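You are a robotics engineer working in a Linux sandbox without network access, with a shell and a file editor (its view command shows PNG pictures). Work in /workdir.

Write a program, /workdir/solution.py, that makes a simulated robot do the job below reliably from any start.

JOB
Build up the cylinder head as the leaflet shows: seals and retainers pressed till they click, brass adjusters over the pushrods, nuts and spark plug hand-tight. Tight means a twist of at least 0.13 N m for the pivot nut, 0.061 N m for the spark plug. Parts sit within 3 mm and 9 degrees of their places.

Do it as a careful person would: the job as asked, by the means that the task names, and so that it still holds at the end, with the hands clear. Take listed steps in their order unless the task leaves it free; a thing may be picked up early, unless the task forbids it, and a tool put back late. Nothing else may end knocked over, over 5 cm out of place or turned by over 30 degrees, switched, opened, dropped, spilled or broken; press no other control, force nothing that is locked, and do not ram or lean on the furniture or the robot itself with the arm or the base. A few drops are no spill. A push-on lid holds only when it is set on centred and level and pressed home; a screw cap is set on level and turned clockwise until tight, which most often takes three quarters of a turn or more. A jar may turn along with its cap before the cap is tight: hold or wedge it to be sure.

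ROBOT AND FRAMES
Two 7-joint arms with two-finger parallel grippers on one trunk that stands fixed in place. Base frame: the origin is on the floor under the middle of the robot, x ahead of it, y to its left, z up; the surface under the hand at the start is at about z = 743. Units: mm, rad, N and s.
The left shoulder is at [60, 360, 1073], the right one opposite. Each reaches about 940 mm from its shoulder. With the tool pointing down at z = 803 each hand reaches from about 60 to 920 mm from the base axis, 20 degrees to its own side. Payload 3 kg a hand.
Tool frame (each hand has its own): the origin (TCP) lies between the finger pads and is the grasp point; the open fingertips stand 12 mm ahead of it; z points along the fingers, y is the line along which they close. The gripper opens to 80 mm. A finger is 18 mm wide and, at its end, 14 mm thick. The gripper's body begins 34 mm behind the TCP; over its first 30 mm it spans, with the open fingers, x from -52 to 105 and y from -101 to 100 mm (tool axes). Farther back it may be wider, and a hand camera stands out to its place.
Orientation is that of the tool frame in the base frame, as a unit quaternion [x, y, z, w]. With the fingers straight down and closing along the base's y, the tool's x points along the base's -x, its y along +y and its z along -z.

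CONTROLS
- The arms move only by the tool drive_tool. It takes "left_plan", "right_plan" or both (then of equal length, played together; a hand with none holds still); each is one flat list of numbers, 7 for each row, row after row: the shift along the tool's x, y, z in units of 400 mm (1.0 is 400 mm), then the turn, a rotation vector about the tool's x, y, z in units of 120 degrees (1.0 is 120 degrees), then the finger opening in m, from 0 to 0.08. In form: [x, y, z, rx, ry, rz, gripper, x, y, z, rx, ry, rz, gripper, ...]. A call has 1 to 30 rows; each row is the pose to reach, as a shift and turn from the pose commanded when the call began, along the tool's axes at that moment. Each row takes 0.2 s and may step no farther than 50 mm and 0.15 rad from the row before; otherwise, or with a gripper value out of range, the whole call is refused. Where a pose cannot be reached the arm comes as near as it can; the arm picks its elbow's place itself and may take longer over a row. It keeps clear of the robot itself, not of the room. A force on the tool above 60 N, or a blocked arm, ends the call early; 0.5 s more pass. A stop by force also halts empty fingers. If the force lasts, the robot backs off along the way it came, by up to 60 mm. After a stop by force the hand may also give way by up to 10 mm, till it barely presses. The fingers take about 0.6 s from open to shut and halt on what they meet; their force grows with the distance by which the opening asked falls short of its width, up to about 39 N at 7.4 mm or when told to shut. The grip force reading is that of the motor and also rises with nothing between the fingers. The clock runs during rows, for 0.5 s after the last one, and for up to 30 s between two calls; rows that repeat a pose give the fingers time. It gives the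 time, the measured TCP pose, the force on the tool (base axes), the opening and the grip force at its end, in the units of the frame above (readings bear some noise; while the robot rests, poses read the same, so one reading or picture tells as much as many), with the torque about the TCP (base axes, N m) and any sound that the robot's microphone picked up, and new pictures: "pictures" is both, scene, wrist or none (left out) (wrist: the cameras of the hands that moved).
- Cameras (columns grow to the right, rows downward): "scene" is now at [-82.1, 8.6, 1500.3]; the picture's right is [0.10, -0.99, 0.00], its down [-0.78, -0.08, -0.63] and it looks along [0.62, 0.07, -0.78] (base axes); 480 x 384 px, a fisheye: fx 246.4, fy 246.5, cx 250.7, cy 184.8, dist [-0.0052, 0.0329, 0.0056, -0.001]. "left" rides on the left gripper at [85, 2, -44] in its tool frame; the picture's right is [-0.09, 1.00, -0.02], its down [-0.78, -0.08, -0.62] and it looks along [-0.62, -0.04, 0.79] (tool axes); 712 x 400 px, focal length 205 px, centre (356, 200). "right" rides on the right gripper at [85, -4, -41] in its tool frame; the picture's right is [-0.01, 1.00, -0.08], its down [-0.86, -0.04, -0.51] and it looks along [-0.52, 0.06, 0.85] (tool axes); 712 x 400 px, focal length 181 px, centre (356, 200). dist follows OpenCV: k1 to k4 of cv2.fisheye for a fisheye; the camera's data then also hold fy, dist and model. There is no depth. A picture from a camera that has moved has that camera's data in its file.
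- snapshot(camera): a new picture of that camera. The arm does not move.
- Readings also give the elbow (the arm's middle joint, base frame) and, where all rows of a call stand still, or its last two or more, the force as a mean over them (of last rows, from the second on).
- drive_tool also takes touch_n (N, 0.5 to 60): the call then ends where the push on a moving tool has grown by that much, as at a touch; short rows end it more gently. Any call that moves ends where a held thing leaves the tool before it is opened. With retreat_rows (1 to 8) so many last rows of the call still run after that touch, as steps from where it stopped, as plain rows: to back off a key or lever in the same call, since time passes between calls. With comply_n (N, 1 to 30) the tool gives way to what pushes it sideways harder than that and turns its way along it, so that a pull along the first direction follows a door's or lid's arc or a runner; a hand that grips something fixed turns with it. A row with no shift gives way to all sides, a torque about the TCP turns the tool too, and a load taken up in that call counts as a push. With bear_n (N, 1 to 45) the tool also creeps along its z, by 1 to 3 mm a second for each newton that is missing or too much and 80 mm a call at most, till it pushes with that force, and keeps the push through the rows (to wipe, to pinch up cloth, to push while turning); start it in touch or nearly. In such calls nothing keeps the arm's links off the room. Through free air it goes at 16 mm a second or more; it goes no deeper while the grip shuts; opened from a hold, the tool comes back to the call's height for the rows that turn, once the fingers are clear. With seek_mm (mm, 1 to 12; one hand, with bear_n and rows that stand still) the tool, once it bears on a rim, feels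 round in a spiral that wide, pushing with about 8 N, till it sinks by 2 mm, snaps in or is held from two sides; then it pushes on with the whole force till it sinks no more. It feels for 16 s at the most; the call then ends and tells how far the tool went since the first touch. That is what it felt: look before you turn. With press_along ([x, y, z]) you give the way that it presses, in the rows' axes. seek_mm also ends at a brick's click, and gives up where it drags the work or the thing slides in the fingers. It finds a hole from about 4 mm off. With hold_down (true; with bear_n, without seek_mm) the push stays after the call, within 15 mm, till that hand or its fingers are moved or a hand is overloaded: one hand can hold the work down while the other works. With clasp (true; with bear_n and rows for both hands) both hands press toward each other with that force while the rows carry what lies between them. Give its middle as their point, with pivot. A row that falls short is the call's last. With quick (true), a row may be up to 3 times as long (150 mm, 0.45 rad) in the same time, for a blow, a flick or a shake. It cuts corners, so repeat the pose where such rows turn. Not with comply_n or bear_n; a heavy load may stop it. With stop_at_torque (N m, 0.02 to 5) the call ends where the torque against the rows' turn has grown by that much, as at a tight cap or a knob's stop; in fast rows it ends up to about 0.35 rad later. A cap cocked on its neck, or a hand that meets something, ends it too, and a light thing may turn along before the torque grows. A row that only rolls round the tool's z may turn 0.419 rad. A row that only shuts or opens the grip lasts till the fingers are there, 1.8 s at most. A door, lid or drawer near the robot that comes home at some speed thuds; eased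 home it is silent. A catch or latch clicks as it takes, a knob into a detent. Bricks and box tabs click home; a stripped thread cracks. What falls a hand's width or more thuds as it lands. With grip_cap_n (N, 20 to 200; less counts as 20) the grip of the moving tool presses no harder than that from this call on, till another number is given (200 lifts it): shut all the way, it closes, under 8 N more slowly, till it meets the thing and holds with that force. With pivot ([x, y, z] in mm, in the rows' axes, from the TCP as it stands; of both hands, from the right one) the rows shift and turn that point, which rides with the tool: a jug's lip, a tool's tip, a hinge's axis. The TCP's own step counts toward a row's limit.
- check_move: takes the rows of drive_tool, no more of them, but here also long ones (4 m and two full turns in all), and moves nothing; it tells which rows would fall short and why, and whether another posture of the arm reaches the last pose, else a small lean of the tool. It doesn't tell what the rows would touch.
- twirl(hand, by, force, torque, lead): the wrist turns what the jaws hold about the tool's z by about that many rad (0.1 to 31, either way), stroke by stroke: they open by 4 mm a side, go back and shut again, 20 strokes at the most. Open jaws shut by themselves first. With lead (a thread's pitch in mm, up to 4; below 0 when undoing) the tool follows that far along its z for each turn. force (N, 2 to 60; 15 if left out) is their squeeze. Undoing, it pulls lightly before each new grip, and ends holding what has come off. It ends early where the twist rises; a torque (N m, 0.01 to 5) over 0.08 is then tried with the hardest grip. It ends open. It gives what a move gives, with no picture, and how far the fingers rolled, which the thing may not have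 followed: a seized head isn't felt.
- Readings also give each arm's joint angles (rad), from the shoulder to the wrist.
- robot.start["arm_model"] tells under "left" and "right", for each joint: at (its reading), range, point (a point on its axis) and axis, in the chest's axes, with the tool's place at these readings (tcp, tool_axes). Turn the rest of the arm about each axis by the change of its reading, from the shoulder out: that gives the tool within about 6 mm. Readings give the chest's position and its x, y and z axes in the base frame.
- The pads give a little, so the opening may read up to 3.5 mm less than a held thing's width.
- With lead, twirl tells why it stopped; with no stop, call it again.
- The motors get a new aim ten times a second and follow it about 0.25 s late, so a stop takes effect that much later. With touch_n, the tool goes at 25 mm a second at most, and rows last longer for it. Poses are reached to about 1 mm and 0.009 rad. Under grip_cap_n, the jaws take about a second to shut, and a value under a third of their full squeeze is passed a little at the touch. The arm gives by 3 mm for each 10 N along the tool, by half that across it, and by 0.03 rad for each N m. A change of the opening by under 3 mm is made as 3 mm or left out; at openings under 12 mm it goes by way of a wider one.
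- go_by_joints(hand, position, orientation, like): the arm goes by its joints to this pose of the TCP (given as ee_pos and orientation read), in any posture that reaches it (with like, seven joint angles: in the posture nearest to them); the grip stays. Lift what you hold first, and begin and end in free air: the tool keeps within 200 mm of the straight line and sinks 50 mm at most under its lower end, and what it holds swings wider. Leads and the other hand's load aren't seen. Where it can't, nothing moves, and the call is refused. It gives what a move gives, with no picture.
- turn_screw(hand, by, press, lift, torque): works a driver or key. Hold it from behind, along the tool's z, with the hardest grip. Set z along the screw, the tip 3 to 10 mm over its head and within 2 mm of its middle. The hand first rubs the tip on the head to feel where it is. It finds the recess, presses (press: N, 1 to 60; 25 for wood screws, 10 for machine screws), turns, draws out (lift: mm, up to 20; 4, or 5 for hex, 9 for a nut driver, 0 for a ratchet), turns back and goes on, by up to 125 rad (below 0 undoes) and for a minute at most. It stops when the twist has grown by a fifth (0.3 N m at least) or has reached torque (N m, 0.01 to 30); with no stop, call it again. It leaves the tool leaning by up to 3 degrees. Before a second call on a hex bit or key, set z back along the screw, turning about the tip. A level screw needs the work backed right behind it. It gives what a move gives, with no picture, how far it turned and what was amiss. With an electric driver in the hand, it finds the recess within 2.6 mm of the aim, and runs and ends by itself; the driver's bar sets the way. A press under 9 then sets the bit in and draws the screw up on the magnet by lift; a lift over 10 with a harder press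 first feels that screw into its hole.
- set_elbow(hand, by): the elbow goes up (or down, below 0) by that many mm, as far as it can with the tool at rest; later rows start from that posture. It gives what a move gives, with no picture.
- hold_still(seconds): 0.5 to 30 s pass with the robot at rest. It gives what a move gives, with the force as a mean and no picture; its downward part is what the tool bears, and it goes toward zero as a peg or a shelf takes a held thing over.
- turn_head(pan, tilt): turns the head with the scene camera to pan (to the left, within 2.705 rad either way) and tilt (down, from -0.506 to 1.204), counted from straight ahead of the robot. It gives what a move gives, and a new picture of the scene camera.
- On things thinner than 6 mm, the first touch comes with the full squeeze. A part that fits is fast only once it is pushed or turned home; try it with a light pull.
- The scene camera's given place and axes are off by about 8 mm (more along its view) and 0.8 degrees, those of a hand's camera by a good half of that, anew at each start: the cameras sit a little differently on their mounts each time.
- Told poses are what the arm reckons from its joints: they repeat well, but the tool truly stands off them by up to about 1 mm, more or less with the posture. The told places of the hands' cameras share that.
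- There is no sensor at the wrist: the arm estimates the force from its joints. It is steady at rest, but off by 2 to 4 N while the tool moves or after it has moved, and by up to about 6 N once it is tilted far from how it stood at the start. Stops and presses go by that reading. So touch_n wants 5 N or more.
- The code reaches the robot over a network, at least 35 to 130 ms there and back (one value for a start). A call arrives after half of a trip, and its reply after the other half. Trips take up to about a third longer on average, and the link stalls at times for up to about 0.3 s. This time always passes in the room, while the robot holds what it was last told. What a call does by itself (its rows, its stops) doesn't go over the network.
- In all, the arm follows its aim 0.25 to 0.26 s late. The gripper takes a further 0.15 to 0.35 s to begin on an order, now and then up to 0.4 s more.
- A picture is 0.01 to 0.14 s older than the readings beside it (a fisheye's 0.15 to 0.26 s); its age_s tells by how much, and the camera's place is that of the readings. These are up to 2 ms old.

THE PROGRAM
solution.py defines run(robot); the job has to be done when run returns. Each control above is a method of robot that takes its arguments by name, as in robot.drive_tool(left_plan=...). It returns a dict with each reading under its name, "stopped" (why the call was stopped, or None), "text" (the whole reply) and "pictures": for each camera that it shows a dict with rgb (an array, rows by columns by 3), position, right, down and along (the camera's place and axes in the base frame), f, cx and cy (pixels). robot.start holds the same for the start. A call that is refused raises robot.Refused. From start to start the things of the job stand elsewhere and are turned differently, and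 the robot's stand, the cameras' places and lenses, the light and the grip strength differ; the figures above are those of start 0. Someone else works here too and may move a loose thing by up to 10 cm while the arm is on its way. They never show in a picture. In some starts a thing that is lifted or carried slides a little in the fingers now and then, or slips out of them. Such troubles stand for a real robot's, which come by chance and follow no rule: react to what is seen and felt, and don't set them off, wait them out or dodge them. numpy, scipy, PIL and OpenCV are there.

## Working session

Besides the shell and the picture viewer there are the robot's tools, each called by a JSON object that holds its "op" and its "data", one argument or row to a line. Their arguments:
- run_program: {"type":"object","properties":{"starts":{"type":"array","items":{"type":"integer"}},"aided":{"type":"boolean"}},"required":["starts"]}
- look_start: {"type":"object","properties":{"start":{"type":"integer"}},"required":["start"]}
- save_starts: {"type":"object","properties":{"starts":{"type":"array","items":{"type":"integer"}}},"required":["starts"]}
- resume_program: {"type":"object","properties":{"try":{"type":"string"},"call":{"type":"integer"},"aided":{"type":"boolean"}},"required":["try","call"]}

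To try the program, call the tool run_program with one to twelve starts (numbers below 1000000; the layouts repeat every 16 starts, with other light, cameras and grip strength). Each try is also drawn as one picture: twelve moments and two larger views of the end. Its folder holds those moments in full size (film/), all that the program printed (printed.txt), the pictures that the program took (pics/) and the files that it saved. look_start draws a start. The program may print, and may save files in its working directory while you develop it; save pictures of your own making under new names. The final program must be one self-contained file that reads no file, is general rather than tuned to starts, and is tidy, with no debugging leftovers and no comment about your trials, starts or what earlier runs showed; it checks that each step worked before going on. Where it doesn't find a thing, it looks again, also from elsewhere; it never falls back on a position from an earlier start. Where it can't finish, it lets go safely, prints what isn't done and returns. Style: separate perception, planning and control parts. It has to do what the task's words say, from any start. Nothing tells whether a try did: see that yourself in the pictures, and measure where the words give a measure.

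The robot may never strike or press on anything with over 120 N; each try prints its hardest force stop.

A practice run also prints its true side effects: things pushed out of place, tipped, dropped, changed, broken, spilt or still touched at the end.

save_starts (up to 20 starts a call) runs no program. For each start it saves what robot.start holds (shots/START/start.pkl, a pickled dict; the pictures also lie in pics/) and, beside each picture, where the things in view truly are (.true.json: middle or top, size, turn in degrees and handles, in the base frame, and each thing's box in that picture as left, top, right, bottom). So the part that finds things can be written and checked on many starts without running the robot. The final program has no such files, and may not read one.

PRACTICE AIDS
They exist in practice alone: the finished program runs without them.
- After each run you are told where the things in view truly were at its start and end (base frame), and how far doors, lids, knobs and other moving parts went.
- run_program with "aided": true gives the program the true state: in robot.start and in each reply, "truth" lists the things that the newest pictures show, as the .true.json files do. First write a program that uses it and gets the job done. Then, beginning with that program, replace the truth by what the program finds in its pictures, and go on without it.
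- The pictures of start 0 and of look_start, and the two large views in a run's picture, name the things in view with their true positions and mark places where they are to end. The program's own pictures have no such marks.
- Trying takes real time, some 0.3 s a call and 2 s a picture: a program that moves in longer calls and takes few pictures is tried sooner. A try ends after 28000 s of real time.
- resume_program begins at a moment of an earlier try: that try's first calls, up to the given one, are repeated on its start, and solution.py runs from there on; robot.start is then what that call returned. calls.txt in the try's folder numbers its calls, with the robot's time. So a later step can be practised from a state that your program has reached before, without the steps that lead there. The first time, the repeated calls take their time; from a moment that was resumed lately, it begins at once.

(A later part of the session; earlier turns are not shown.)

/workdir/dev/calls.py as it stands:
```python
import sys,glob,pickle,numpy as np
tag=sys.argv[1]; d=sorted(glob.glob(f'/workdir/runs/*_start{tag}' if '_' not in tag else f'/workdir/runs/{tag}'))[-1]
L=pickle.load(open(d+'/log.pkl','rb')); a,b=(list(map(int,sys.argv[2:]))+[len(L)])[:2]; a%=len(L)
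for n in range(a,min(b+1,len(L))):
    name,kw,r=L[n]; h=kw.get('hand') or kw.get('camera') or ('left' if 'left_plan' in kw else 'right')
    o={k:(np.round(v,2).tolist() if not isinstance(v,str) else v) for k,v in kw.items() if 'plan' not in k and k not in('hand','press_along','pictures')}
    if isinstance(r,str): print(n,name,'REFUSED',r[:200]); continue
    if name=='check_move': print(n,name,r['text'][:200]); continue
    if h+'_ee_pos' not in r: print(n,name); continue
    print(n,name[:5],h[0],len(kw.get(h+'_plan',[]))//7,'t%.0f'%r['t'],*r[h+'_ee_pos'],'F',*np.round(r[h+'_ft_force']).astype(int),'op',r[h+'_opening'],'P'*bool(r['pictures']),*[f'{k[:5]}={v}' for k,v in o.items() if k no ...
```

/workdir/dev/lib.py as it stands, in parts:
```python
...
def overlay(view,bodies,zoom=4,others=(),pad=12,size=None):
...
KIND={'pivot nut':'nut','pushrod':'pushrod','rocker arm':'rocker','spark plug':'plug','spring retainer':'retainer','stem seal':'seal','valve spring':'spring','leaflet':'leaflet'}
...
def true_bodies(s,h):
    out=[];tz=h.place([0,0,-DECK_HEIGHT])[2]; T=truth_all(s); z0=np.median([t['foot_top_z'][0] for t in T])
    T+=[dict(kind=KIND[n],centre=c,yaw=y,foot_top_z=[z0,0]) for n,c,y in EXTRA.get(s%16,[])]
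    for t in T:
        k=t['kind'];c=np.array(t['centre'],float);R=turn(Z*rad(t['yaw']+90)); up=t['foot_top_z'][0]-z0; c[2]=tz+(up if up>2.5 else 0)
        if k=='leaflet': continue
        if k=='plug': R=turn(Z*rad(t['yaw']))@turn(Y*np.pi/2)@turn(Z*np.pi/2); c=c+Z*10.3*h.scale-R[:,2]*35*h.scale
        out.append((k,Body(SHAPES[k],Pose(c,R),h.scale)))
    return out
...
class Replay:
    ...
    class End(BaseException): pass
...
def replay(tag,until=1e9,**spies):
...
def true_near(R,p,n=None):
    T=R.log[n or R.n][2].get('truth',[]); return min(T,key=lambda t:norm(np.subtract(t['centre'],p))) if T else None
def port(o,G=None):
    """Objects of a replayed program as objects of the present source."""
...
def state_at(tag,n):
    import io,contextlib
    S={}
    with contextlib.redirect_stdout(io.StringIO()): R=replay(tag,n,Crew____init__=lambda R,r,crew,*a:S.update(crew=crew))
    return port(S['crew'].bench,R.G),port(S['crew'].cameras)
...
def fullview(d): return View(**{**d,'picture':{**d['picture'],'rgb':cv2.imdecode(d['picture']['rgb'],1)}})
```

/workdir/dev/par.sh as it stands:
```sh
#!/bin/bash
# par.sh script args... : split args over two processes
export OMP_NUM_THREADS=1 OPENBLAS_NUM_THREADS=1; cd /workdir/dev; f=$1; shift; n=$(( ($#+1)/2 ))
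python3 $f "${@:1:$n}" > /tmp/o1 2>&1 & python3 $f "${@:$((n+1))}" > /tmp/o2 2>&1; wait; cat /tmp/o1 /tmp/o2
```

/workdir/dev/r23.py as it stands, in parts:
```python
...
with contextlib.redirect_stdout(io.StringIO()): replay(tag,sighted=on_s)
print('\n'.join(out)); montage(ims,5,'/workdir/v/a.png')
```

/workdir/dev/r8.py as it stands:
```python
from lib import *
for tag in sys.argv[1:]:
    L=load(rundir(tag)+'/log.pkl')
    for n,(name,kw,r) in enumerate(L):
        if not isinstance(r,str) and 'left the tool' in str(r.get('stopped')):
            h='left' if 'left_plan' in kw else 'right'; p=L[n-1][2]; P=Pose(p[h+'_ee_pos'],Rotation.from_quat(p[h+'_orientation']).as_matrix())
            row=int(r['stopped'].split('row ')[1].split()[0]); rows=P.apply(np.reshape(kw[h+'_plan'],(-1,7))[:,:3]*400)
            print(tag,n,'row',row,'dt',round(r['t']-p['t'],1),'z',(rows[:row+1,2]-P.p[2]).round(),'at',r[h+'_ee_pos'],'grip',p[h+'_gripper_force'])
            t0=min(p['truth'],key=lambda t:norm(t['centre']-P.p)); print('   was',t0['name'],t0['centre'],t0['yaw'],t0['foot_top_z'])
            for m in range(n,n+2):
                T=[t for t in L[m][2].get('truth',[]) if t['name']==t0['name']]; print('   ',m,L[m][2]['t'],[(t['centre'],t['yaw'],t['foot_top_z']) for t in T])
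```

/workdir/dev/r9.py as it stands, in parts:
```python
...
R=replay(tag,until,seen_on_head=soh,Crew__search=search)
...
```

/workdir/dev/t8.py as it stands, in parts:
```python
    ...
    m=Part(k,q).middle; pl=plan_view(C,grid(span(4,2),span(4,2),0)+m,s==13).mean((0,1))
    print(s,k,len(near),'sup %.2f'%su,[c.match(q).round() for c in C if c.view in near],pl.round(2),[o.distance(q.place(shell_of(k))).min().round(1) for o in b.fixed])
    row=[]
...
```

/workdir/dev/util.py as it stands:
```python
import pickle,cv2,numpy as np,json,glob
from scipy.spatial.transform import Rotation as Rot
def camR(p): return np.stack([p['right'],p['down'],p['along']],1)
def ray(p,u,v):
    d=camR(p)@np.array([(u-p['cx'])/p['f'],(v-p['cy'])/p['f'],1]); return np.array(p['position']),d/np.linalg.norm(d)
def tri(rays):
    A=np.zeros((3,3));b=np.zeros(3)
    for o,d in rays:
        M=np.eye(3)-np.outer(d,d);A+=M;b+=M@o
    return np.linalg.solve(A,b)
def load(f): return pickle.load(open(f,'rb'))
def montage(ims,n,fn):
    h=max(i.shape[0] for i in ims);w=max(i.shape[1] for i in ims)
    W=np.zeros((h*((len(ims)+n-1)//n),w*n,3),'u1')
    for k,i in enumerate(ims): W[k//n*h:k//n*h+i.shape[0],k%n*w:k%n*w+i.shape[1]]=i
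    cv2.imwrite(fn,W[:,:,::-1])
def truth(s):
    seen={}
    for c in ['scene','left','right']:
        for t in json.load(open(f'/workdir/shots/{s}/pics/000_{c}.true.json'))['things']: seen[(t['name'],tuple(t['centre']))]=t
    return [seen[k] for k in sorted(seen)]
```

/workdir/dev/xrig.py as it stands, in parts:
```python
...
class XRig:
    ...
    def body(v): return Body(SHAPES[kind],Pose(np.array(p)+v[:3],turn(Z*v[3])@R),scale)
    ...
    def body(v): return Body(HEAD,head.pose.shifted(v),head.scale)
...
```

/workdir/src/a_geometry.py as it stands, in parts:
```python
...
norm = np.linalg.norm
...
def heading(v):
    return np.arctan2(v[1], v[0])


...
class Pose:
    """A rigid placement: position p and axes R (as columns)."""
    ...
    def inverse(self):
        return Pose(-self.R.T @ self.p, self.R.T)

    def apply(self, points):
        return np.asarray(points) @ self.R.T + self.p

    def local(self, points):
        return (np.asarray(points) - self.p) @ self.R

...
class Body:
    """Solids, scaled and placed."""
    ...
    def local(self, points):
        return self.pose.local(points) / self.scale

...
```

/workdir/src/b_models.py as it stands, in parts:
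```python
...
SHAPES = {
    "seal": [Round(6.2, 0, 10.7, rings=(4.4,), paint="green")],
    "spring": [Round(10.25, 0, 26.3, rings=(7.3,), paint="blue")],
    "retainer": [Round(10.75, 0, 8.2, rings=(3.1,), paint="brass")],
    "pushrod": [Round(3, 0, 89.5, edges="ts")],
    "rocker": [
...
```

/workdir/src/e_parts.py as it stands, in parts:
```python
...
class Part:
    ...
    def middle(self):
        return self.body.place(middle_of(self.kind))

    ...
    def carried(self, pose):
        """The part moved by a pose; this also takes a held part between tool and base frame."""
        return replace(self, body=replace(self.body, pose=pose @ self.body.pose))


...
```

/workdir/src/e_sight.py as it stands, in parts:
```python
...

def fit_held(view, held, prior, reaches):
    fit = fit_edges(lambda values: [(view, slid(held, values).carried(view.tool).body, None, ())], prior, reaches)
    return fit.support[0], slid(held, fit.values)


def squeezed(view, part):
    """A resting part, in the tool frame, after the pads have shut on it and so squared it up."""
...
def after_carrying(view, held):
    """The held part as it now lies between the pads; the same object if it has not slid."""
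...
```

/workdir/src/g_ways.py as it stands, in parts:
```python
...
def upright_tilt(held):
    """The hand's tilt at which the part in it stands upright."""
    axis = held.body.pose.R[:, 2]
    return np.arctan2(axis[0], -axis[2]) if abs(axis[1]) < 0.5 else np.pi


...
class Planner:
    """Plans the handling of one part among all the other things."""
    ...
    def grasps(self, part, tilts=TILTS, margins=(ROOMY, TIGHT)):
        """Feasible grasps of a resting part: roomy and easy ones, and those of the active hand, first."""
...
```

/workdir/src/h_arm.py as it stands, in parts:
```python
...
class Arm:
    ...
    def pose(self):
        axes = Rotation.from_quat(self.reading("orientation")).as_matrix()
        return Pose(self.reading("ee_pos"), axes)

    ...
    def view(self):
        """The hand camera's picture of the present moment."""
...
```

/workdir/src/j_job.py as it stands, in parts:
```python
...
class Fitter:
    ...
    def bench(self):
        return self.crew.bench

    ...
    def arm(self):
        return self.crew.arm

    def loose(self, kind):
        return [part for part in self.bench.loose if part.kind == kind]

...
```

```bash
cd /workdir/dev && cat > r29.py <<'EOF'
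from lib import *
tag,n0,n1=sys.argv[1],int(sys.argv[2]),int(sys.argv[3])
def pk(R,r,self,part,grasp):
    if R.n>n0:
        t=true_near(R,part.middle,R.n-1); print(R.n,'pick',grasp.hand,'tilt %.0f yaw %.0f'%(np.degrees(grasp.stance.tilt),np.degrees(grasp.stance.yaw)),'up %.2f'%part.uprightness,'axis %.0f'%np.degrees(heading(part.level_axis)),part.middle.round(),'w %.1f'%grasp.width,self.arm.opening,'| true',t['centre'],t['yaw'],t['foot_top_z'])
def pd(R,r,self,st):
    if R.n>n0: print(R.n,'   put tilt %.0f yaw %.0f'%(np.degrees(st.tilt),np.degrees(st.yaw)),'up after %.2f'%self.bench.loose[-1].uprightness)
replay(tag,n1,Fitter__pick=pk,Fitter__put_down=pd)
EOF
python3 r29.py 023_start104 310 450; python3 calls.py 023_start104 316 356 | cut -c1-110
```

```text
seal: the seal slipped out of the fingers
seal: the seal lies another way
seal: it does not come fast; it may be upside down or cocked
seal: the grip missed
seal: the seal lies another way
retainer: the retainer slipped out of the fingers
318 pick left tilt 0 yaw -19 up 1.00 axis -15 [623. 216. 744.] w 13.2 12.6 | true [623.0, 216.0, 743.0] -104.0 [737.0, 749.0]
nut: the nut slipped out of the fingers
nut: the nut lies another way
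344 pick left tilt 0 yaw -86 up 0.00 axis -85 [729. 125. 745.] w 13.2 14.0 | true [729.0, 126.0, 744.0] 5.0 [734.0, 754.0]
349    put tilt 0 yaw 1 up after 0.00
353 pick left tilt 0 yaw 1 up 0.00 axis 1 [563.  -4. 745.] w 13.2 14.0 | true [563.0, -4.0, 744.0] 91.0 [734.0, 754.0]
nut: the nut slipped out of the fingers
363 pick left tilt 0 yaw 7 up 0.00 axis 3 [566. -12. 745.] w 13.2 14.0 | true [566.0, -12.0, 744.0] 94.0 [737.0, 750.0]
368    put tilt 0 yaw 1 up after 0.00
372 pick left tilt 0 yaw 1 up 0.00 axis 2 [563.  -5. 745.] w 13.2 14.0 | true [564.0, -5.0, 744.0] 92.0 [737.0, 750.0]
377    put tilt 0 yaw 1 up after -0.00
381 pick left tilt 0 yaw 1 up -0.00 axis 2 [564.  -6. 745.] w 13.2 14.0 | true [565.0, -6.0, 744.0] 98.0 [737.0, 750.0]
386    put tilt 0 yaw 1 up after 0.00
390 pick left tilt 0 yaw 1 up 0.00 axis 2 [564.  -3. 745.] w 13.2 14.0 | true [564.0, -3.0, 744.0] -79.0 [737.0, 750.0]
395    put tilt 0 yaw 1 up after 0.00
399 pick left tilt 0 yaw 1 up 0.00 axis 2 [564.  -5. 745.] w 13.2 14.0 | true [564.0, -5.0, 744.0] -83.0 [737.0, 750.0]
404    put tilt 0 yaw 1 up after 0.00
408 pick left tilt 0 yaw 1 up 0.00 axis 1 [565.  -5. 744.] w 13.2 14.0 | true [564.0, -5.0, 744.0] 68.0 [737.0, 750.0]
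413    put tilt 0 yaw 1 up after 0.00
417 pick left tilt 0 yaw 1 up 0.00 axis 3 [564. -13. 745.] w 13.2 14.0 | true [564.0, -13.0, 744.0] -89.0 [737.0, 750.0]
422    put tilt 0 yaw 1 up after 0.00
426 pick left tilt 0 yaw 1 up 0.00 axis 1 [565.  -5. 745.] w 13.2 14.0 | true [565.0, -5.0, 744.0] 22.0 [737.0, 750.0]
431    put tilt 0 yaw 1 up after 0.00
435 pick left tilt 0 yaw 1 up 0.00 axis 1 [564.  -5. 744.] w 13.2 14.0 | true [564.0, -5.0, 744.0] -61.0 [737.0, 750.0]
440    put tilt 0 yaw 1 up after 0.00
444 pick left tilt 0 yaw 1 up 0.00 axis 1 [564.  -5. 745.] w 13.2 14.0 | true [564.0, -5.0, 744.0] -13.0 [737.0, 750.0]
449    put tilt 0 yaw 1 up after 0.00
316 drive l 15 t781 623.1 215.3 803.0 F -1 -1 -1 op 31.6 P   
317 drive l 14 t785 623.7 216.1 754.0 F 0 0 1 op 31.6 P   
318 drive l 2 t786 623.5 216.2 753.9 F 0 0 1 op 12.6 P   
319 drive l 19 t790 712.8 2.7 907.0 F -1 0 -1 op 0.0  the held thing left the tool  
320 drive l 4 t792 683.1 2.4 908.1 F -1 2 0 op 80.0 P   
321 drive l 14 t795 707.2 32.3 908.0 F 0 -1 1 op 80.0 P   
322 drive l 22 t800 697.8 -23.2 907.7 F -1 0 -1 op 80.0 P   
323 drive l 11 t804 589.1 295.7 983.4 F 0 -1 0 op 80.0 P   
324 drive l 8 t806 799.0 330.6 1052.4 F 0 -2 -1 op 80.0 P   
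325 drive l 15 t809 765.2 137.1 1053.0 F -2 3 0 op 80.0 P   
326 drive l 9 t812 682.6 86.9 983.2 F -1 1 0 op 80.0 P   
327 drive l 9 t814 603.8 35.7 983.5 F -2 1 0 op 80.0 P   
328 drive l 8 t816 687.2 -67.3 983.3 F -2 0 0 op 80.0 P   
329 drive l 18 t820 330.8 540.2 1108.8 F 0 -1 -2 op 80.0    
330 set_e l 0 t822 331.1 540.6 1109.2 F 1 -2 -1 op 80.0  by=250   
331 drive r 12 t825 599.8 -304.7 982.7 F 3 2 0 op 80.0 P   
332 drive r 8 t827 799.7 -332.9 1052.7 F 2 1 -1 op 80.0 P   
333 drive r 15 t831 768.7 -138.4 1053.2 F 4 3 -2 op 80.0 P   
334 drive r 9 t833 686.0 -93.6 982.7 F 2 2 -1 op 80.0 P   
335 drive r 9 t835 604.9 -45.0 983.2 F 3 1 -1 op 80.0 P   
336 drive r 8 t838 684.8 61.5 983.3 F 2 1 0 op 80.0 P   
337 drive r 18 t846 329.3 -539.5 1109.1 F 3 1 1 op 80.0    
338 set_e r 0 t847 329.5 -539.7 1109.9 F 3 1 0 op 80.0  by=250   
339 check_move every row is in reach
340 drive l 18 t851 726.3 125.2 799.7 F -1 -1 0 op 30.2 P   
341 check_move every row is in reach
342 drive l 4 t854 728.3 125.4 800.2 F -1 0 3 op 30.2 P   
343 drive l 14 t857 728.3 124.4 750.5 F 0 0 0 op 30.2 P   
344 drive l 2 t858 728.2 124.4 750.6 F 0 0 1 op 14.0 P   
345 drive l 26 t864 564.3 -5.2 771.0 F -2 0 0 op 13.8    
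346 drive l 11 t867 563.9 -5.3 752.3 F -1 0 2 op 13.8  TOUCH  
347 drive l 12 t870 563.9 -5.4 752.3 F -1 0 2 op 18.9    
348 drive l 2 t871 563.9 -5.4 752.3 F -1 0 2 op 24.8    
349 drive l 4 t873 564.0 -5.9 794.9 F -1 -2 2 op 24.8    
350 check_move every row is in reach
351 drive l 3 t876 562.6 -5.0 800.2 F -1 -3 2 op 30.8 P   
352 drive l 14 t879 563.1 -4.6 750.3 F -2 -2 -1 op 30.8 P   
353 drive l 2 t881 563.1 -4.6 750.4 F -2 -2 -1 op 14.0 P   
354 drive l 6 t882 564.1 -4.7 796.7 F -1 -2 1 op 0.0  the held thing left the tool  
355 drive l 6 t884 533.7 -4.8 907.4 F -2 0 1 op 80.0 P   
356 drive l 14 t887 558.0 24.1 907.8 F -2 1 0 op 80.0 P   
```

```bash
cd /workdir/dev && cat > r30.py <<'EOF'
from lib import *
bench,cams=state_at('023_start104',377)
part=[p for p in bench.loose if p.kind=='nut'][0]; print(part.middle,part.body.pose.R,{h:c.p for h,c in cams.items()})
P=Planner(bench,cams,part,'left')
for t in (45,-24,-18,-12,38):
    G=list(P.grasps(part,[t])); print(t,len(G),sorted({(g.hand[0],round(np.degrees(g.stance.yaw)),round(np.degrees(upright_tilt(g.held)))) for g in G if g.width>13}))
print(bench.head.local(part.middle))
EOF
python3 r30.py
```

```text
[564.28   -5.506 744.256] [[-0.02  0.    1.  ]
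 [ 1.   -0.    0.02]
 [ 0.    1.   -0.  ]] {'left': array([ 89.451,  -0.724, -50.135]), 'right': array([ 89.326,   0.447, -48.453])}
45 77 [('l', -159, 135), ('l', -149, 135), ('l', -149, 180), ('r', 151, 135), ('r', 151, 180)]
-24 192 [('l', -29, -114), ('l', -29, 180), ('l', -19, -114), ('l', -9, -114), ('l', 1, -114), ('l', 11, -114), ('l', 21, -114), ('l', 31, 180), ('r', -29, -114), ('r', -29, 180), ('r', -19, -114), ('r', -9, -114), ('r', 1, -114), ('r', 11, -114), ('r', 21, -114), ('r', 31, 180)]
-18 188 [('l', -29, -108), ('l', -29, 180), ('l', -19, -108), ('l', -9, -108), ('l', 1, -108), ('l', 11, -108), ('l', 21, -108), ('l', 31, 180), ('r', -29, -108), ('r', -29, 180), ('r', -19, -108), ('r', -9, -108), ('r', 1, -108), ('r', 11, -108), ('r', 21, -108), ('r', 31, 180)]
-12 176 [('l', -29, -102), ('l', -29, 180), ('l', -19, -102), ('l', -9, -102), ('l', 1, -102), ('l', 11, -102), ('l', 21, -102), ('l', 31, 180), ('r', -29, -102), ('r', -29, 180), ('r', -19, -102), ('r', -9, -102), ('r', 1, -102), ('r', 11, -102), ('r', 21, -102), ('r', 31, 180)]
38 84 [('l', -169, 128), ('l', -159, 128), ('l', -149, 128), ('l', -149, 180), ('r', 151, 128), ('r', 151, 180), ('r', 161, 128)]
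[-166.82   -0.38  -75.7 ]
```

```bash
cd /workdir/dev && cat > r31.py <<'EOF'
from lib import *
tag,n0,n1=sys.argv[1],int(sys.argv[2]),int(sys.argv[3]); ims=[]
def show(R,view,held):
    b=held.carried(view.tool); t=true_near(R,b.middle)
    s=R.G['fit_held'](view,held,(0.5, 0.3, 0.05, 1e-4), (2, 1.5))[0]
    print(R.n,'sup %.2f'%s,'est',view.tool.local(b.middle).round(1),'true',view.tool.local(t['centre']).round(1),'tilt %.0f'%np.degrees(upright_tilt(held)))
    ims.append(overlay(view,[b.body],size=300,pad=30))
def sq(R,r,view,part):
    if R.n>n0: show(R,view,r)
def ac(R,r,view,held):
    if R.n>n0: show(R,view,held); show(R,view,r)
replay(tag,n1,squeezed=sq,after_carrying=ac)
cv2.imwrite('/workdir/v/a.png',np.hstack([cv2.resize(i,(300,300)) for i in ims])[:,:,::-1])
EOF
python3 r31.py 023_start100 40 50
```

```text
43 sup 0.17 est [ 1.6 -0.2 11.7] true [ 0.9 -0.3 11. ] tilt -18
45 sup 0.25 est [ 1.6 -0.2 11.7] true [ 1.2  0.  10.4] tilt -18
45 sup 0.65 est [-5.8 -0.1 15.9] true [ 1.2  0.  10.4] tilt -31
the seal has slid in the fingers
47 sup 0.77 est [-5.8 -0.1 15.9] true [ 1.3  0.  10.7] tilt -31
47 sup 0.77 est [-5.8 -0.1 15.9] true [ 1.3  0.  10.7] tilt -31
```

View /workdir/v/a.png

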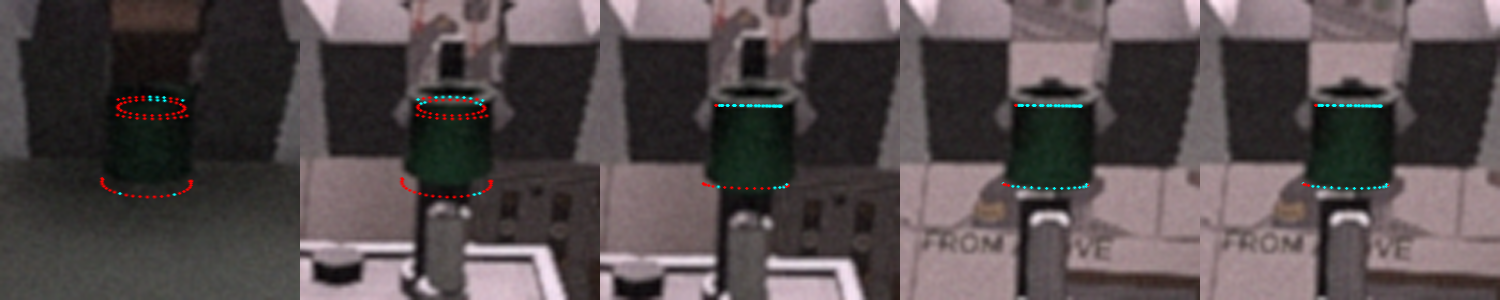

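```bash
cd /workdir/dev && cat > r32.py <<'EOF'
from lib import *
tot=0
for d in sorted(glob.glob('/workdir/runs/0*_start*')):
    try: L=pickle.load(open(d+'/log.pkl','rb'))
    except Exception: continue
    grip={}
    for n,(name,kw,r) in enumerate(L):
        if name!='drive_tool' or isinstance(r,str): continue
        h='left' if 'left_plan' in kw else 'right'; pl=np.reshape(kw[h+'_plan'],(-1,7)); op=r[h+'_opening']; P=Pose(r[h+'_ee_pos'],Rotation.from_quat(r[h+'_orientation']).as_matrix())
        if pl[:,6].max()>0 or op<2: grip.pop(h,None); continue
        if not r['pictures'] or not r.get('truth'): continue
        t=min(r['truth'],key=lambda t:norm(t['centre']-P.apply([0,0,12])))
        if h not in grip: grip[h]=(t,P.local(t['centre']),n,P); tot+=1; continue
        t0,l0,n0,P0=grip[h]; T=[t for t in r['truth'] if t['name']==t0['name']]
        if not T: continue
        t=min(T,key=lambda t:norm(P.local(t['centre'])-l0)); dl=P.local(t['centre'])-l0
        if norm(dl)>2.6: print(d[-12:],n0,n,t['name'],l0.round(),'moved',dl.round(1),'height',np.diff(t0['foot_top_z']),np.diff(t['foot_top_z']),'tilt %.0f %.0f'%(np.degrees(np.arccos(-P0.R[2,2])),np.degrees(np.arccos(-P.R[2,2]))))
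print(tot)
EOF
python3 r32.py | cut -c1-150 | tail -50; grep -l "has slid" ../runs/*/printed.txt | xargs grep "has slid"
```

```text
/016_start54 41 43 rocker arm [82. 93. 27.] moved [-129.4 -255.8  106.3] height [17.] [17.] tilt 12 12
/016_start54 41 44 rocker arm [82. 93. 27.] moved [-127.  -255.5   95.3] height [17.] [17.] tilt 12 12
/018_start84 246 248 rocker arm [1. 0. 4.] moved [0.2 0.2 4.4] height [17.] [18.] tilt 0 0
/019_start81 98 100 stem seal [140.  42. -26.] moved [-136.6   -3.1   92.8] height [12.] [12.] tilt 18 18
/019_start91 105 107 spring retainer [-0.  0.  8.] moved [ 0.8 -0.3  2.9] height [9.] [9.] tilt 0 0
/020_start81 108 110 stem seal [140.  42. -25.] moved [-137.3   -3.5   92.1] height [12.] [12.] tilt 18 18
/021_start81 112 114 stem seal [140.  41. -24.] moved [-136.5   -2.    91.2] height [12.] [12.] tilt 18 18
/021_start89 49 51 stem seal [-0. -0. 11.] moved [-0.3 -0.4  3.4] height [11.] [13.] tilt 0 0
/021_start89 49 53 stem seal [-0. -0. 11.] moved [0.4 0.7 3.3] height [11.] [13.] tilt 0 6
/022_start92 367 369 pivot nut [ 2. -0.  9.] moved [-0.9 -0.6  2.6] height [14.] [14.] tilt 6 6
023_start102 43 46 rocker arm [98. 77. 22.] moved [ -89.8 -239.4  110.4] height [17.] [17.] tilt 6 7
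965
../runs/019_start91/printed.txt:the retainer has slid in the fingers
../runs/019_start94/printed.txt:the rocker has slid in the fingers
../runs/021_start89/printed.txt:the seal has slid in the fingers
../runs/022_start76/printed.txt:the nut has slid in the fingers
../runs/022_start97/printed.txt:the spring has slid in the fingers
../runs/023_start100/printed.txt:the seal has slid in the fingers
```

```bash
cd /workdir/dev && ls -la ../keep | head -8; cat r9.py r10.py; for a in "019_start94 0 999" ; do :; done; cat > r33.py <<'EOF'
from lib import *
import io,contextlib
def pack(v):
    return dict(hand=v.hand,picture=dict(position=v.told.p,right=v.told.R[:,0],down=v.told.R[:,1],along=v.told.R[:,2],f=v.f,cx=v.centre[0]+.5,cy=v.centre[1]+.5,rgb=cv2.imencode('.png',v.rgb)[1]),mount=port(v.tool.inverse()@v.told),fix=v.fix.copy(),opening=v.opening)
for tag in sys.argv[1:]:
    E=[];S={}
    def tr(R,view,held):
        b=held.carried(view.tool); T=[t for t in R.log[R.n][2].get('truth',[]) if KIND.get(t['name'])==held.kind and norm(t['centre']-b.middle)<25]
        return T[0] if T else None
    def sq(R,r,view,part): S.update(v0=pack(view),part=(part.body.pose.p,part.body.pose.R),t0=tr(R,view,r),fresh=True)
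    def ac(R,r,view,held):
        if S.pop('fresh',0): E.append(dict(S,tag=tag,n=R.n,kind=held.kind,scale=held.body.scale,v1=pack(view),t1=tr(R,view,held),slid=r is not held))
    with contextlib.redirect_stdout(io.StringIO()):
        try: replay(tag,squeezed=sq,after_carrying=ac)
        except Exception as e: sys.stderr.write(f'{tag} {e!r}\n')
    pickle.dump(E,open(f'/workdir/keep/held_{tag}.pkl','wb')); print(tag,len(E),end='; ')
EOF
time ./par.sh r33.py $(ls ../runs | grep -E "^(019|021|022|023)")
```

```text
total 474088
drwxr-xr-x  3 agent agent     4096 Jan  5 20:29 .
drwxr-xr-x 10 agent agent     4096 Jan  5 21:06 ..
-rw-r--r--  1 agent agent      469 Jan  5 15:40 cal0.pkl
-rw-r--r--  1 agent agent      469 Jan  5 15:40 cal10.pkl
-rw-r--r--  1 agent agent      469 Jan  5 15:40 cal11.pkl
-rw-r--r--  1 agent agent      469 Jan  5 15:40 cal12.pkl
-rw-r--r--  1 agent agent      469 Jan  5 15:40 cal13.pkl
from lib import *
import io,contextlib
tag=sys.argv[1]; ims=[]; until=int(sys.argv[2]) if len(sys.argv)>2 else 1e9
def soh(R,r,view,bench,home):
    G=R.G
    head=G['head_in_view'](view,bench); others=[head]+[p.body for p in bench.fitted[:-1]]; err=head.pose.p-bench.head.pose.p
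    s,b=G['refit']([view],G['adjusted'](home.body,np.append(err,0)),(0.4,0.4,1,0.1),(3,1.5),others)
    print(R.n,home.kind,view.hand,view.tool.p.round(),'support %.2f shown %.2f'%(s,G['Trace'](view,b,2,others).shown),'err',err.round(1),None if r is None else (r.middle-home.middle).round(1))
    if r is None: ims.append(overlay(view,[b],others=others,size=380,pad=25))
def search(R,r,*a,**k): print('search',R.n); raise R.End()
R=replay(tag,until,seen_on_head=soh,Crew__search=search)
if ims: cv2.imwrite(f'/workdir/v/i{tag}.png',montage(ims)[:,:,::-1]) if False else None
import util,inspect; print(inspect.getsource(util.montage))
pickle.dump(ims,open(f'/tmp/ims{tag}.pkl','wb'))
from lib import *
tag=sys.argv[1]
b,cams=state_at(tag,int(sys.argv[2])); pickle.dump(0,open('/tmp/x','wb'))
for p in b.loose:
    P=Planner(b,cams,p,'right')
    print(p.kind,p.middle.round(),p.body.pose.R.round(2).tolist(),b.head.local(p.middle).round(),'grasps',len(list(P.grasps(p))))
cv2.imwrite('/workdir/v/p.png',plan_picture(b,[(p.middle,(255,0,0)) for p in b.loose],0.8)[:,:,::-1])
Still running in the background as job /tmp/bash_jobs.1000/5699f7ed0f7a (pid 10095).
```

```bash
cd /workdir/dev && tail -3 /tmp/bash_jobs.1000/5699f7ed0f7a/stdout | cut -c1-700; cat > t13.py <<'EOF'
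from lib import *
def E_all():
    for f in sorted(glob.glob('/workdir/keep/held_*.pkl')): yield from load(f)
ims=[];N=0
for e in E_all():
    N+=1
    v0,v1=fullview(e['v0']),fullview(e['v1']); part=Part(e['kind'],Body(SHAPES[e['kind']],Pose(*e['part']),e['scale']))
    h=squeezed(v0,part); s=fit_held(v1,h,(0.5,0.3,0.05,1e-4),(2,1.5))[0]
    d=v1.tool.local(e['t1']['centre'])-v0.tool.local(e['t0']['centre']) if e['t0'] and e['t1'] else np.zeros(3)
    if s<0.38 or norm(d)>2.2 or e['slid']:
        r=after_carrying(v1,h); tl=v1.tool.local(e['t1']['centre']) if e['t1'] else np.zeros(3)
        print(e['tag'],e['n'],e['kind'],'sup %.2f'%s,'true move',d.round(1),'err before',(h.middle-tl).round(1),'SLID' if r is not h else '',*([(r.middle-tl).round(1),'swing %.0f'%np.degrees(upright_tilt(r)-upright_tilt(h))] if r is not h else []))
        if r is not h or norm(d)>2.2: ims+=[overlay(v1,[x.carried(v1.tool).body],size=200,pad=20) for x in (h,r)]
print(N)
ims=[cv2.resize(i,(200,200)) for i in ims]
cv2.imwrite('/workdir/v/a.png',np.vstack([np.hstack(ims[0::2]),np.hstack(ims[1::2])])[:,:,::-1])
EOF
time python3 t13.py
```

```text
cv2.imwrite('/workdir/v/p.png',plan_picture(b,[(p.middle,(255,0,0)) for p in b.loose],0.8)[:,:,::-1])
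019_start85 ValueError('not enough values to unpack (expected 2, got 0)')
019_start81 7; 019_start83 13; 019_start85 5; 019_start87 7; 019_start88 12; 019_start89 6; 019_start91 7; 019_start92 1; 019_start94 13; 019_start95 2; 021_start53 5; 021_start76 2; 021_start81 7; 021_start83 2; 021_start85 13; 021_start88 13; 021_start89 7; 021_start91 13; 021_start92 2; 021_start95 2; 022_start53 5; 022_start76 13; 022_start83 13; 022_start89 7; 022_start91 7; 022_start92 14; 022_start95 1; 022_start97 13; 023_start100 2; 023_start101 13; 023_start102 13; 023_start103 13; 023_start104 12; 023_start105 13; 023_start106 3; 023_start107 13; 023_start108 13; 023_start109 13; 
019_start88 33 seal sup 0.32 true move [ 0.4 -0.3 -0.2] err before [ 0.7 -0.7 -0.4] 
019_start91 107 retainer sup 0.09 true move [ 0.3 -0.2  2.9] err before [-0.8  0.3 -3.5] SLID [-0.6  0.3 -1.3] swing -0
019_start94 212 rocker sup 0.30 true move [-0.2 -0.3 -0.4] err before [-1.1  0.   1.3] SLID [-1.9 -0.   0.8] swing -0
019_start94 355 plug sup 0.29 true move [ 0.   0.1 -0.1] err before [-0.7  0.5 -1. ] 
021_start89 51 seal sup 0.17 true move [-0.3 -0.4  3.5] err before [-0.4  0.2 -3.8] SLID [-1.8  0.6  0.4] swing -6
022_start76 371 nut sup 0.21 true move [0.2 0.4 0.6] err before [-3.2 -0.2 -0.4] SLID [-9.9 -0.2  2.7] swing -29
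022_start92 369 nut sup 0.66 true move [-1.  -0.7  2.1] err before [-0.2  0.9 -1. ] 
022_start97 148 spring sup 0.35 true move [ 0.3 -0.8  0. ] err before [-0.4  1.2 -1.9] SLID [-1.2  0.5  0.2] swing 1
023_start100 45 seal sup 0.25 true move [ 0.3  0.4 -0.6] err before [ 0.5 -0.2  1.3] SLID [-7.  -0.1  5.5] swing -13
023_start108 238 plug sup 0.45 true move [ 2.  -1.2 -0.2] err before [-3.5  0.5  0.8] 
320
real	0m8.224s
user	0m8.075s
sys	0m0.312s
```

View /workdir/v/a.png

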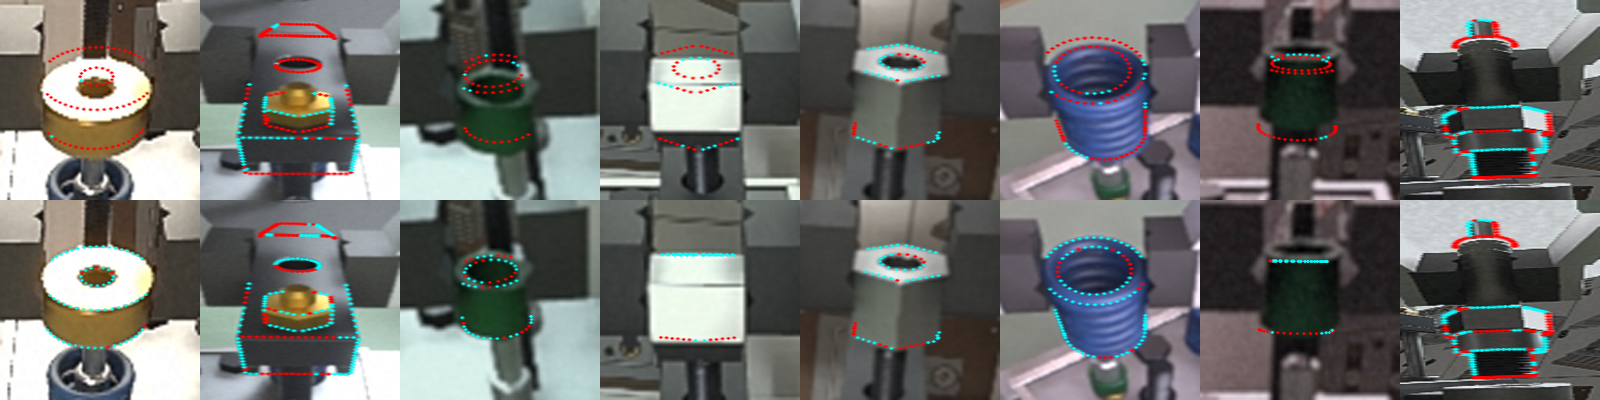

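```bash
cd /workdir/dev && python3 r8.py 023_start106 | cut -c1-260; cat r23.py; python3 calls.py 022_start76 350 380 | cut -c1-100
```

```text
023_start106 77 row 17 dt 3.9 z [ 11.  34.  46.  46.  46.  46.  46.  58.  82. 119. 143. 155. 155. 155. 155. 155. 155. 147.] at [541.0, -120.7, 919.7] grip 60.2
   was valve spring [379.0, -88.0, 753.0] 72.0 [740.0, 767.0]
    77 170.5 [([275.0, -57.0, 566.0], 163.0, [548.0, 583.0]), ([553.0, -80.0, 835.0], -154.0, [822.0, 849.0])]
    78 174.7 [([172.0, -29.0, 56.0], 28.0, [41.0, 72.0]), ([553.0, -80.0, 835.0], -154.0, [822.0, 849.0])]
from lib import *
import io,contextlib
tag=sys.argv[1]; kinds=sys.argv[2:]; out=[]; ims=[]
def on_s(R,r,view,part,bench):
    if part.kind in kinds:
        T=[t for t in R.log[R.n][2].get('truth',[]) if KIND.get(t['name'])==part.kind]; t=min(T,key=lambda t:norm(t['centre']-part.middle)) if T else None
        h=view.hand; nx=R.log[R.n+2][2]
        out.append(f"{R.n} {part.kind} bel up{part.uprightness:.0f} {part.middle.round()} seen {r and (round(r.uprightness),r.middle.round(),round(np.degrees(heading(r.level_axis))))} true {t and (t['centre'],t['yaw'],t['foot_top_z'])} tool yaw {np.degrees(heading(view.tool.R[:,1]))-90:.0f} tilt {np.degrees(np.arccos(-view.tool.R[2,2])):.0f} then op {nx.get(h+'_opening')}")
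        c=view.project(part.middle); im=cv2.resize(cv2.getRectSubPix(view.rgb,(150,150),tuple(c)),(300,300),interpolation=cv2.INTER_CUBIC)[::-1,::-1].copy(); cv2.putText(im,str(R.n),(3,16),0,.55,(255,0,0),1); ims.append(im)
with contextlib.redirect_stdout(io.StringIO()): replay(tag,sighted=on_s)
print('\n'.join(out)); montage(ims,5,'/workdir/v/a.png')
350 drive r 11 t918 583.5 3.4 752.9 F 1 -2 2 op 14.1  TOUCH  
351 drive r 2 t919 583.5 3.4 752.9 F 1 -2 1 op 24.9    
352 drive r 4 t921 583.4 3.0 788.8 F 1 0 1 op 24.9    
353 check_move every row is in reach
354 drive r 7 t924 591.1 3.6 795.7 F 2 0 2 op 33.0 P   
355 check_move every row is in reach
356 drive r 13 t928 590.2 9.7 797.5 F 2 -2 2 op 36.0 P   
357 set_e r 0 t929 590.1 9.7 797.5 F 3 -2 4 op 36.0  by=250   
358 snapshot
359 drive r 14 t932 588.5 9.6 748.4 F 3 0 3 op 36.0 P   
360 drive r 2 t934 588.3 8.8 748.5 F 2 0 3 op 13.2 P   
361 drive r 22 t939 587.6 7.4 767.2 F 0 -2 2 op 13.2    
362 drive r 11 t942 587.7 8.5 747.5 F 0 -2 2 op 13.2  TOUCH  
363 drive r 2 t943 587.7 7.7 747.6 F 1 -2 2 op 24.3    
364 drive r 4 t944 587.0 7.7 786.5 F -2 0 -1 op 24.3    
365 check_move every row is in reach
366 drive r 30 t951 593.2 2.1 797.8 F 2 -1 5 op 32.4    
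367 drive r 1 t952 593.1 2.1 798.0 F 2 -1 5 op 32.4 P   
368 drive r 16 t956 604.5 -9.8 748.6 F 3 0 4 op 32.4 P   
369 drive r 2 t958 604.5 -9.7 748.7 F 3 0 4 op 13.2 P   
370 drive r 13 t961 752.9 7.2 916.8 F -1 0 1 op 13.2    
371 drive r 6 t963 753.1 7.7 902.1 F 4 -2 5 op 13.2 P   
372 drive r 9 t965 740.7 8.6 915.2 F 2 -2 5 op 13.2    
373 drive r 6 t967 741.1 8.2 900.6 F 1 -1 4 op 13.2 P   
374 drive r 3 t968 741.3 8.2 898.5 F -1 -1 2 op 13.2    
375 drive r 6 t970 741.0 8.5 895.8 F -1 -1 2 op 13.2  TOUCH  
376 drive r 8 t973 739.9 8.2 888.2 F 0 1 2 op 13.2  bear_=9 seek_=3 it sank and bears again, or is h
377 drive r 1 t974 740.0 8.5 888.2 F 0 0 5 op 13.2    
378 drive r 1 t975 739.9 8.5 888.2 F 1 1 2 op 13.2    
379 drive r 2 t976 739.9 8.5 888.1 F 1 1 1 op 22.2    
380 drive r 3 t977 739.9 8.3 912.1 F 2 -1 0 op 22.2    
```

```bash
cd /workdir/dev && python3 r23.py 022_start76 nut | cut -c1-220
```

```text
Traceback (most recent call last):
  File "/workdir/dev/r23.py", line 11, in <module>
    print('\n'.join(out)); montage(ims,5,'/workdir/v/a.png')
                           ~~~~~~~^^^^^^^^^^^^^^^^^^^^^^^^^^
  File "/workdir/dev/util.py", line 13, in montage
    h=max(i.shape[0] for i in ims);w=max(i.shape[1] for i in ims)
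ValueError: max() iterable argument is empty
```

View /workdir/v/a.png

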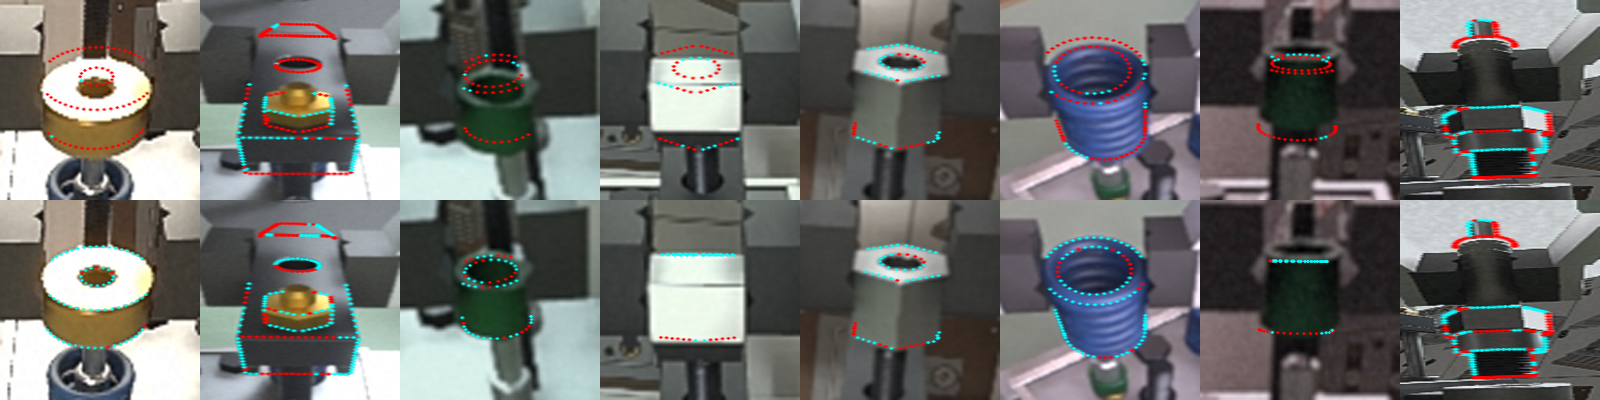

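```bash
cd /workdir/dev && export OMP_NUM_THREADS=1 OPENBLAS_NUM_THREADS=1 && sed -i 's/^with contextlib.redirect_stdout(io.StringIO()): replay(tag,sighted=on_s)/with contextlib.redirect_stdout(io.StringIO()): R=replay(tag,sighted=on_s)\nprint("replayed to",R.n,"of",len(R.log))/' r23.py && timeout 500 python3 r23.py 022_start76 nut 2>&1 | cut -c1-220
```

```text
replayed to 527 of 528
316 nut bel up1 [600. 123. 740.] seen (1, array([601., 123., 740.]), 2) true ([600.0, 123.0, 739.0], 150.0, [732.0, 746.0]) tool yaw 0 tilt 0 then op 14.1
338 nut bel up-1 [ 764. -352.  739.] seen (-1, array([ 764., -352.,  740.]), -152) true ([764.0, -352.0, 739.0], -60.0, [732.0, 746.0]) tool yaw 86 tilt 0 then op 14.1
346 nut bel up-1 [591.   3. 740.] seen (-1, array([592.,   4., 740.]), 122) true ([593.0, 2.0, 739.0], -153.0, [732.0, 746.0]) tool yaw -244 tilt 45 then op 14.1
354 nut bel up-0 [591.   3. 741.] seen (0, array([590.,   9., 740.]), -94) true ([587.0, 7.0, 740.0], 87.0, [729.0, 751.0]) tool yaw -4 tilt 0 then op 36.0
358 nut bel up0 [590.   9. 740.] seen (0, array([588.,   9., 740.]), -98) true ([587.0, 7.0, 740.0], 87.0, [729.0, 751.0]) tool yaw 66 tilt 24 then op 13.2
367 nut bel up1 [593.   2. 740.] seen (1, array([604., -10., 740.]), 22) true ([602.0, -9.0, 740.0], 141.0, [729.0, 751.0]) tool yaw -19 tilt 0 then op 13.2
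```

View /workdir/v/a.png

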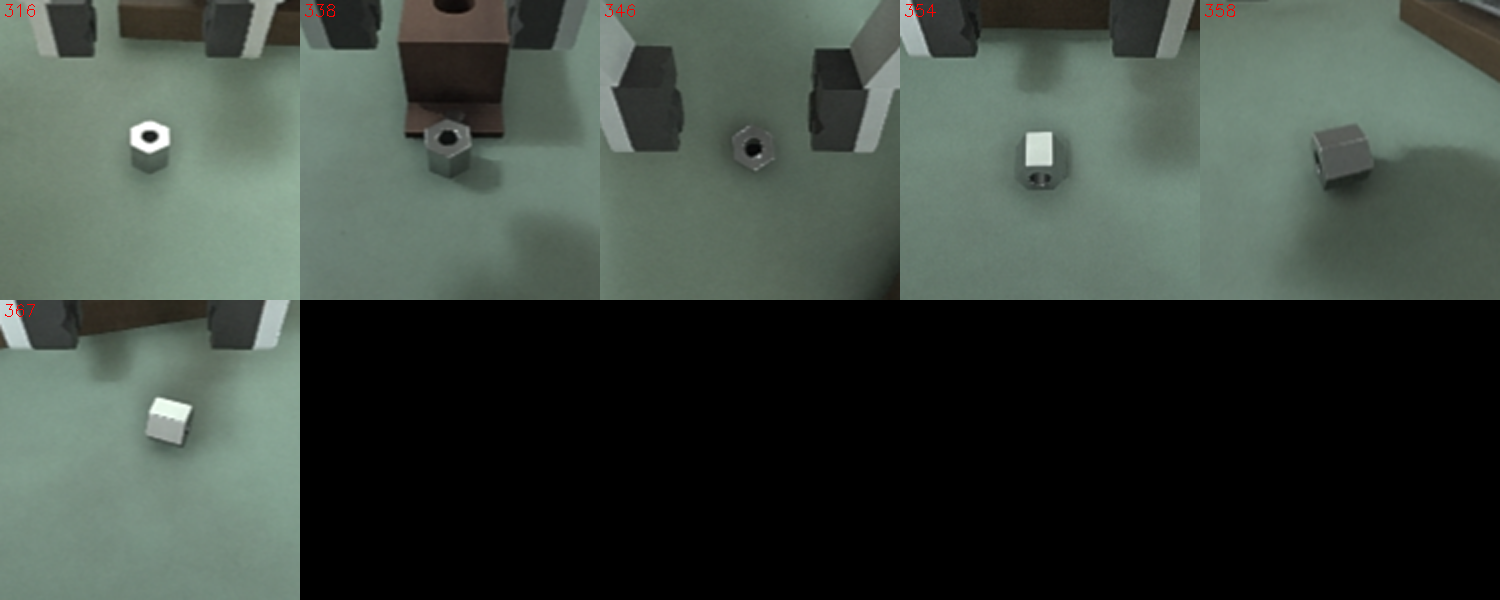

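```bash
cd /workdir/dev && cat >> lib.py <<'EOF'
def pack(v):
    return dict(hand=v.hand,picture=dict(position=v.told.p,right=v.told.R[:,0],down=v.told.R[:,1],along=v.told.R[:,2],f=v.f,cx=v.centre[0]+.5,cy=v.centre[1]+.5,rgb=cv2.imencode('.png',v.rgb)[1]),mount=port(v.tool.inverse()@v.told),fix=v.fix.copy(),opening=v.opening)
def kept(prefix):
    for f in sorted(glob.glob(f'/workdir/keep/{prefix}_*.pkl')): yield from load(f)
EOF
cat > r34.py <<'EOF'
# collects close looks (look_*.pkl) and searches (find_*.pkl)
from lib import *
import io,contextlib
for tag in sys.argv[1:]:
    E=[];F=[]
    def on_s(R,r,view,part,bench):
        if isinstance(view,list):
            if len(view)>1: return
            view=view[0]
        if not (part.disturbed or part.lying or part.uprightness<0) or part.kind in ('plug','pushrod'): return
        T=[t for t in R.log[R.n][2].get('truth',[]) if KIND.get(t['name'])==part.kind and norm(t['centre']-part.middle)<30]
        E.append(dict(tag=tag,n=R.n,views=[pack(view)],bench=port(bench,R.G),index=bench.loose.index(part),true=T[0] if T else None,seen=port(r,R.G)))
    def on_v(R,v,arm):
        if E and len(E[-1]['views'])==1 and 0<R.n-E[-1]['n']<=2 and 'touch_n' in R.log[E[-1]['n']+1][1]: E[-1]['views'].append(pack(v))
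    def on_f(R,r,views,bench,kinds,*a,**k):
        if k.get('tumbled'):
            if sum(f['kinds']==list(kinds) for f in F)>=4: raise R.End()
            T=[t for e in R.log[max(R.n-25,0):R.n+1] if not isinstance(e[2],str) for t in e[2].get('truth',[]) if KIND.get(t['name']) in kinds]
            F.append(dict(tag=tag,n=R.n,views=[pack(v) for v in views],bench=port(bench,R.G),kinds=list(kinds),near=k.get('near'),true=T[-6:],found=port(r,R.G)))
    with contextlib.redirect_stdout(io.StringIO()):
        try: replay(tag,sighted=on_s,Arm__view=on_v,find_parts=on_f)
        except Exception as e: sys.stderr.write(f'{tag} {e!r}\n')
    pickle.dump(E,open(f'/workdir/keep/look_{tag}.pkl','wb')); pickle.dump(F,open(f'/workdir/keep/find_{tag}.pkl','wb')); print(tag,len(E),len(F),end='; ')
EOF
nohup ./par.sh r34.py $(cd ../runs; grep -l -E "slipped|FLIP" 02[123]*/printed.txt | cut -d/ -f1) > /tmp/r34.out 2>&1 &
sleep 560; cat /tmp/r34.out; ls ../keep | grep -c look_
```

```text
20
```

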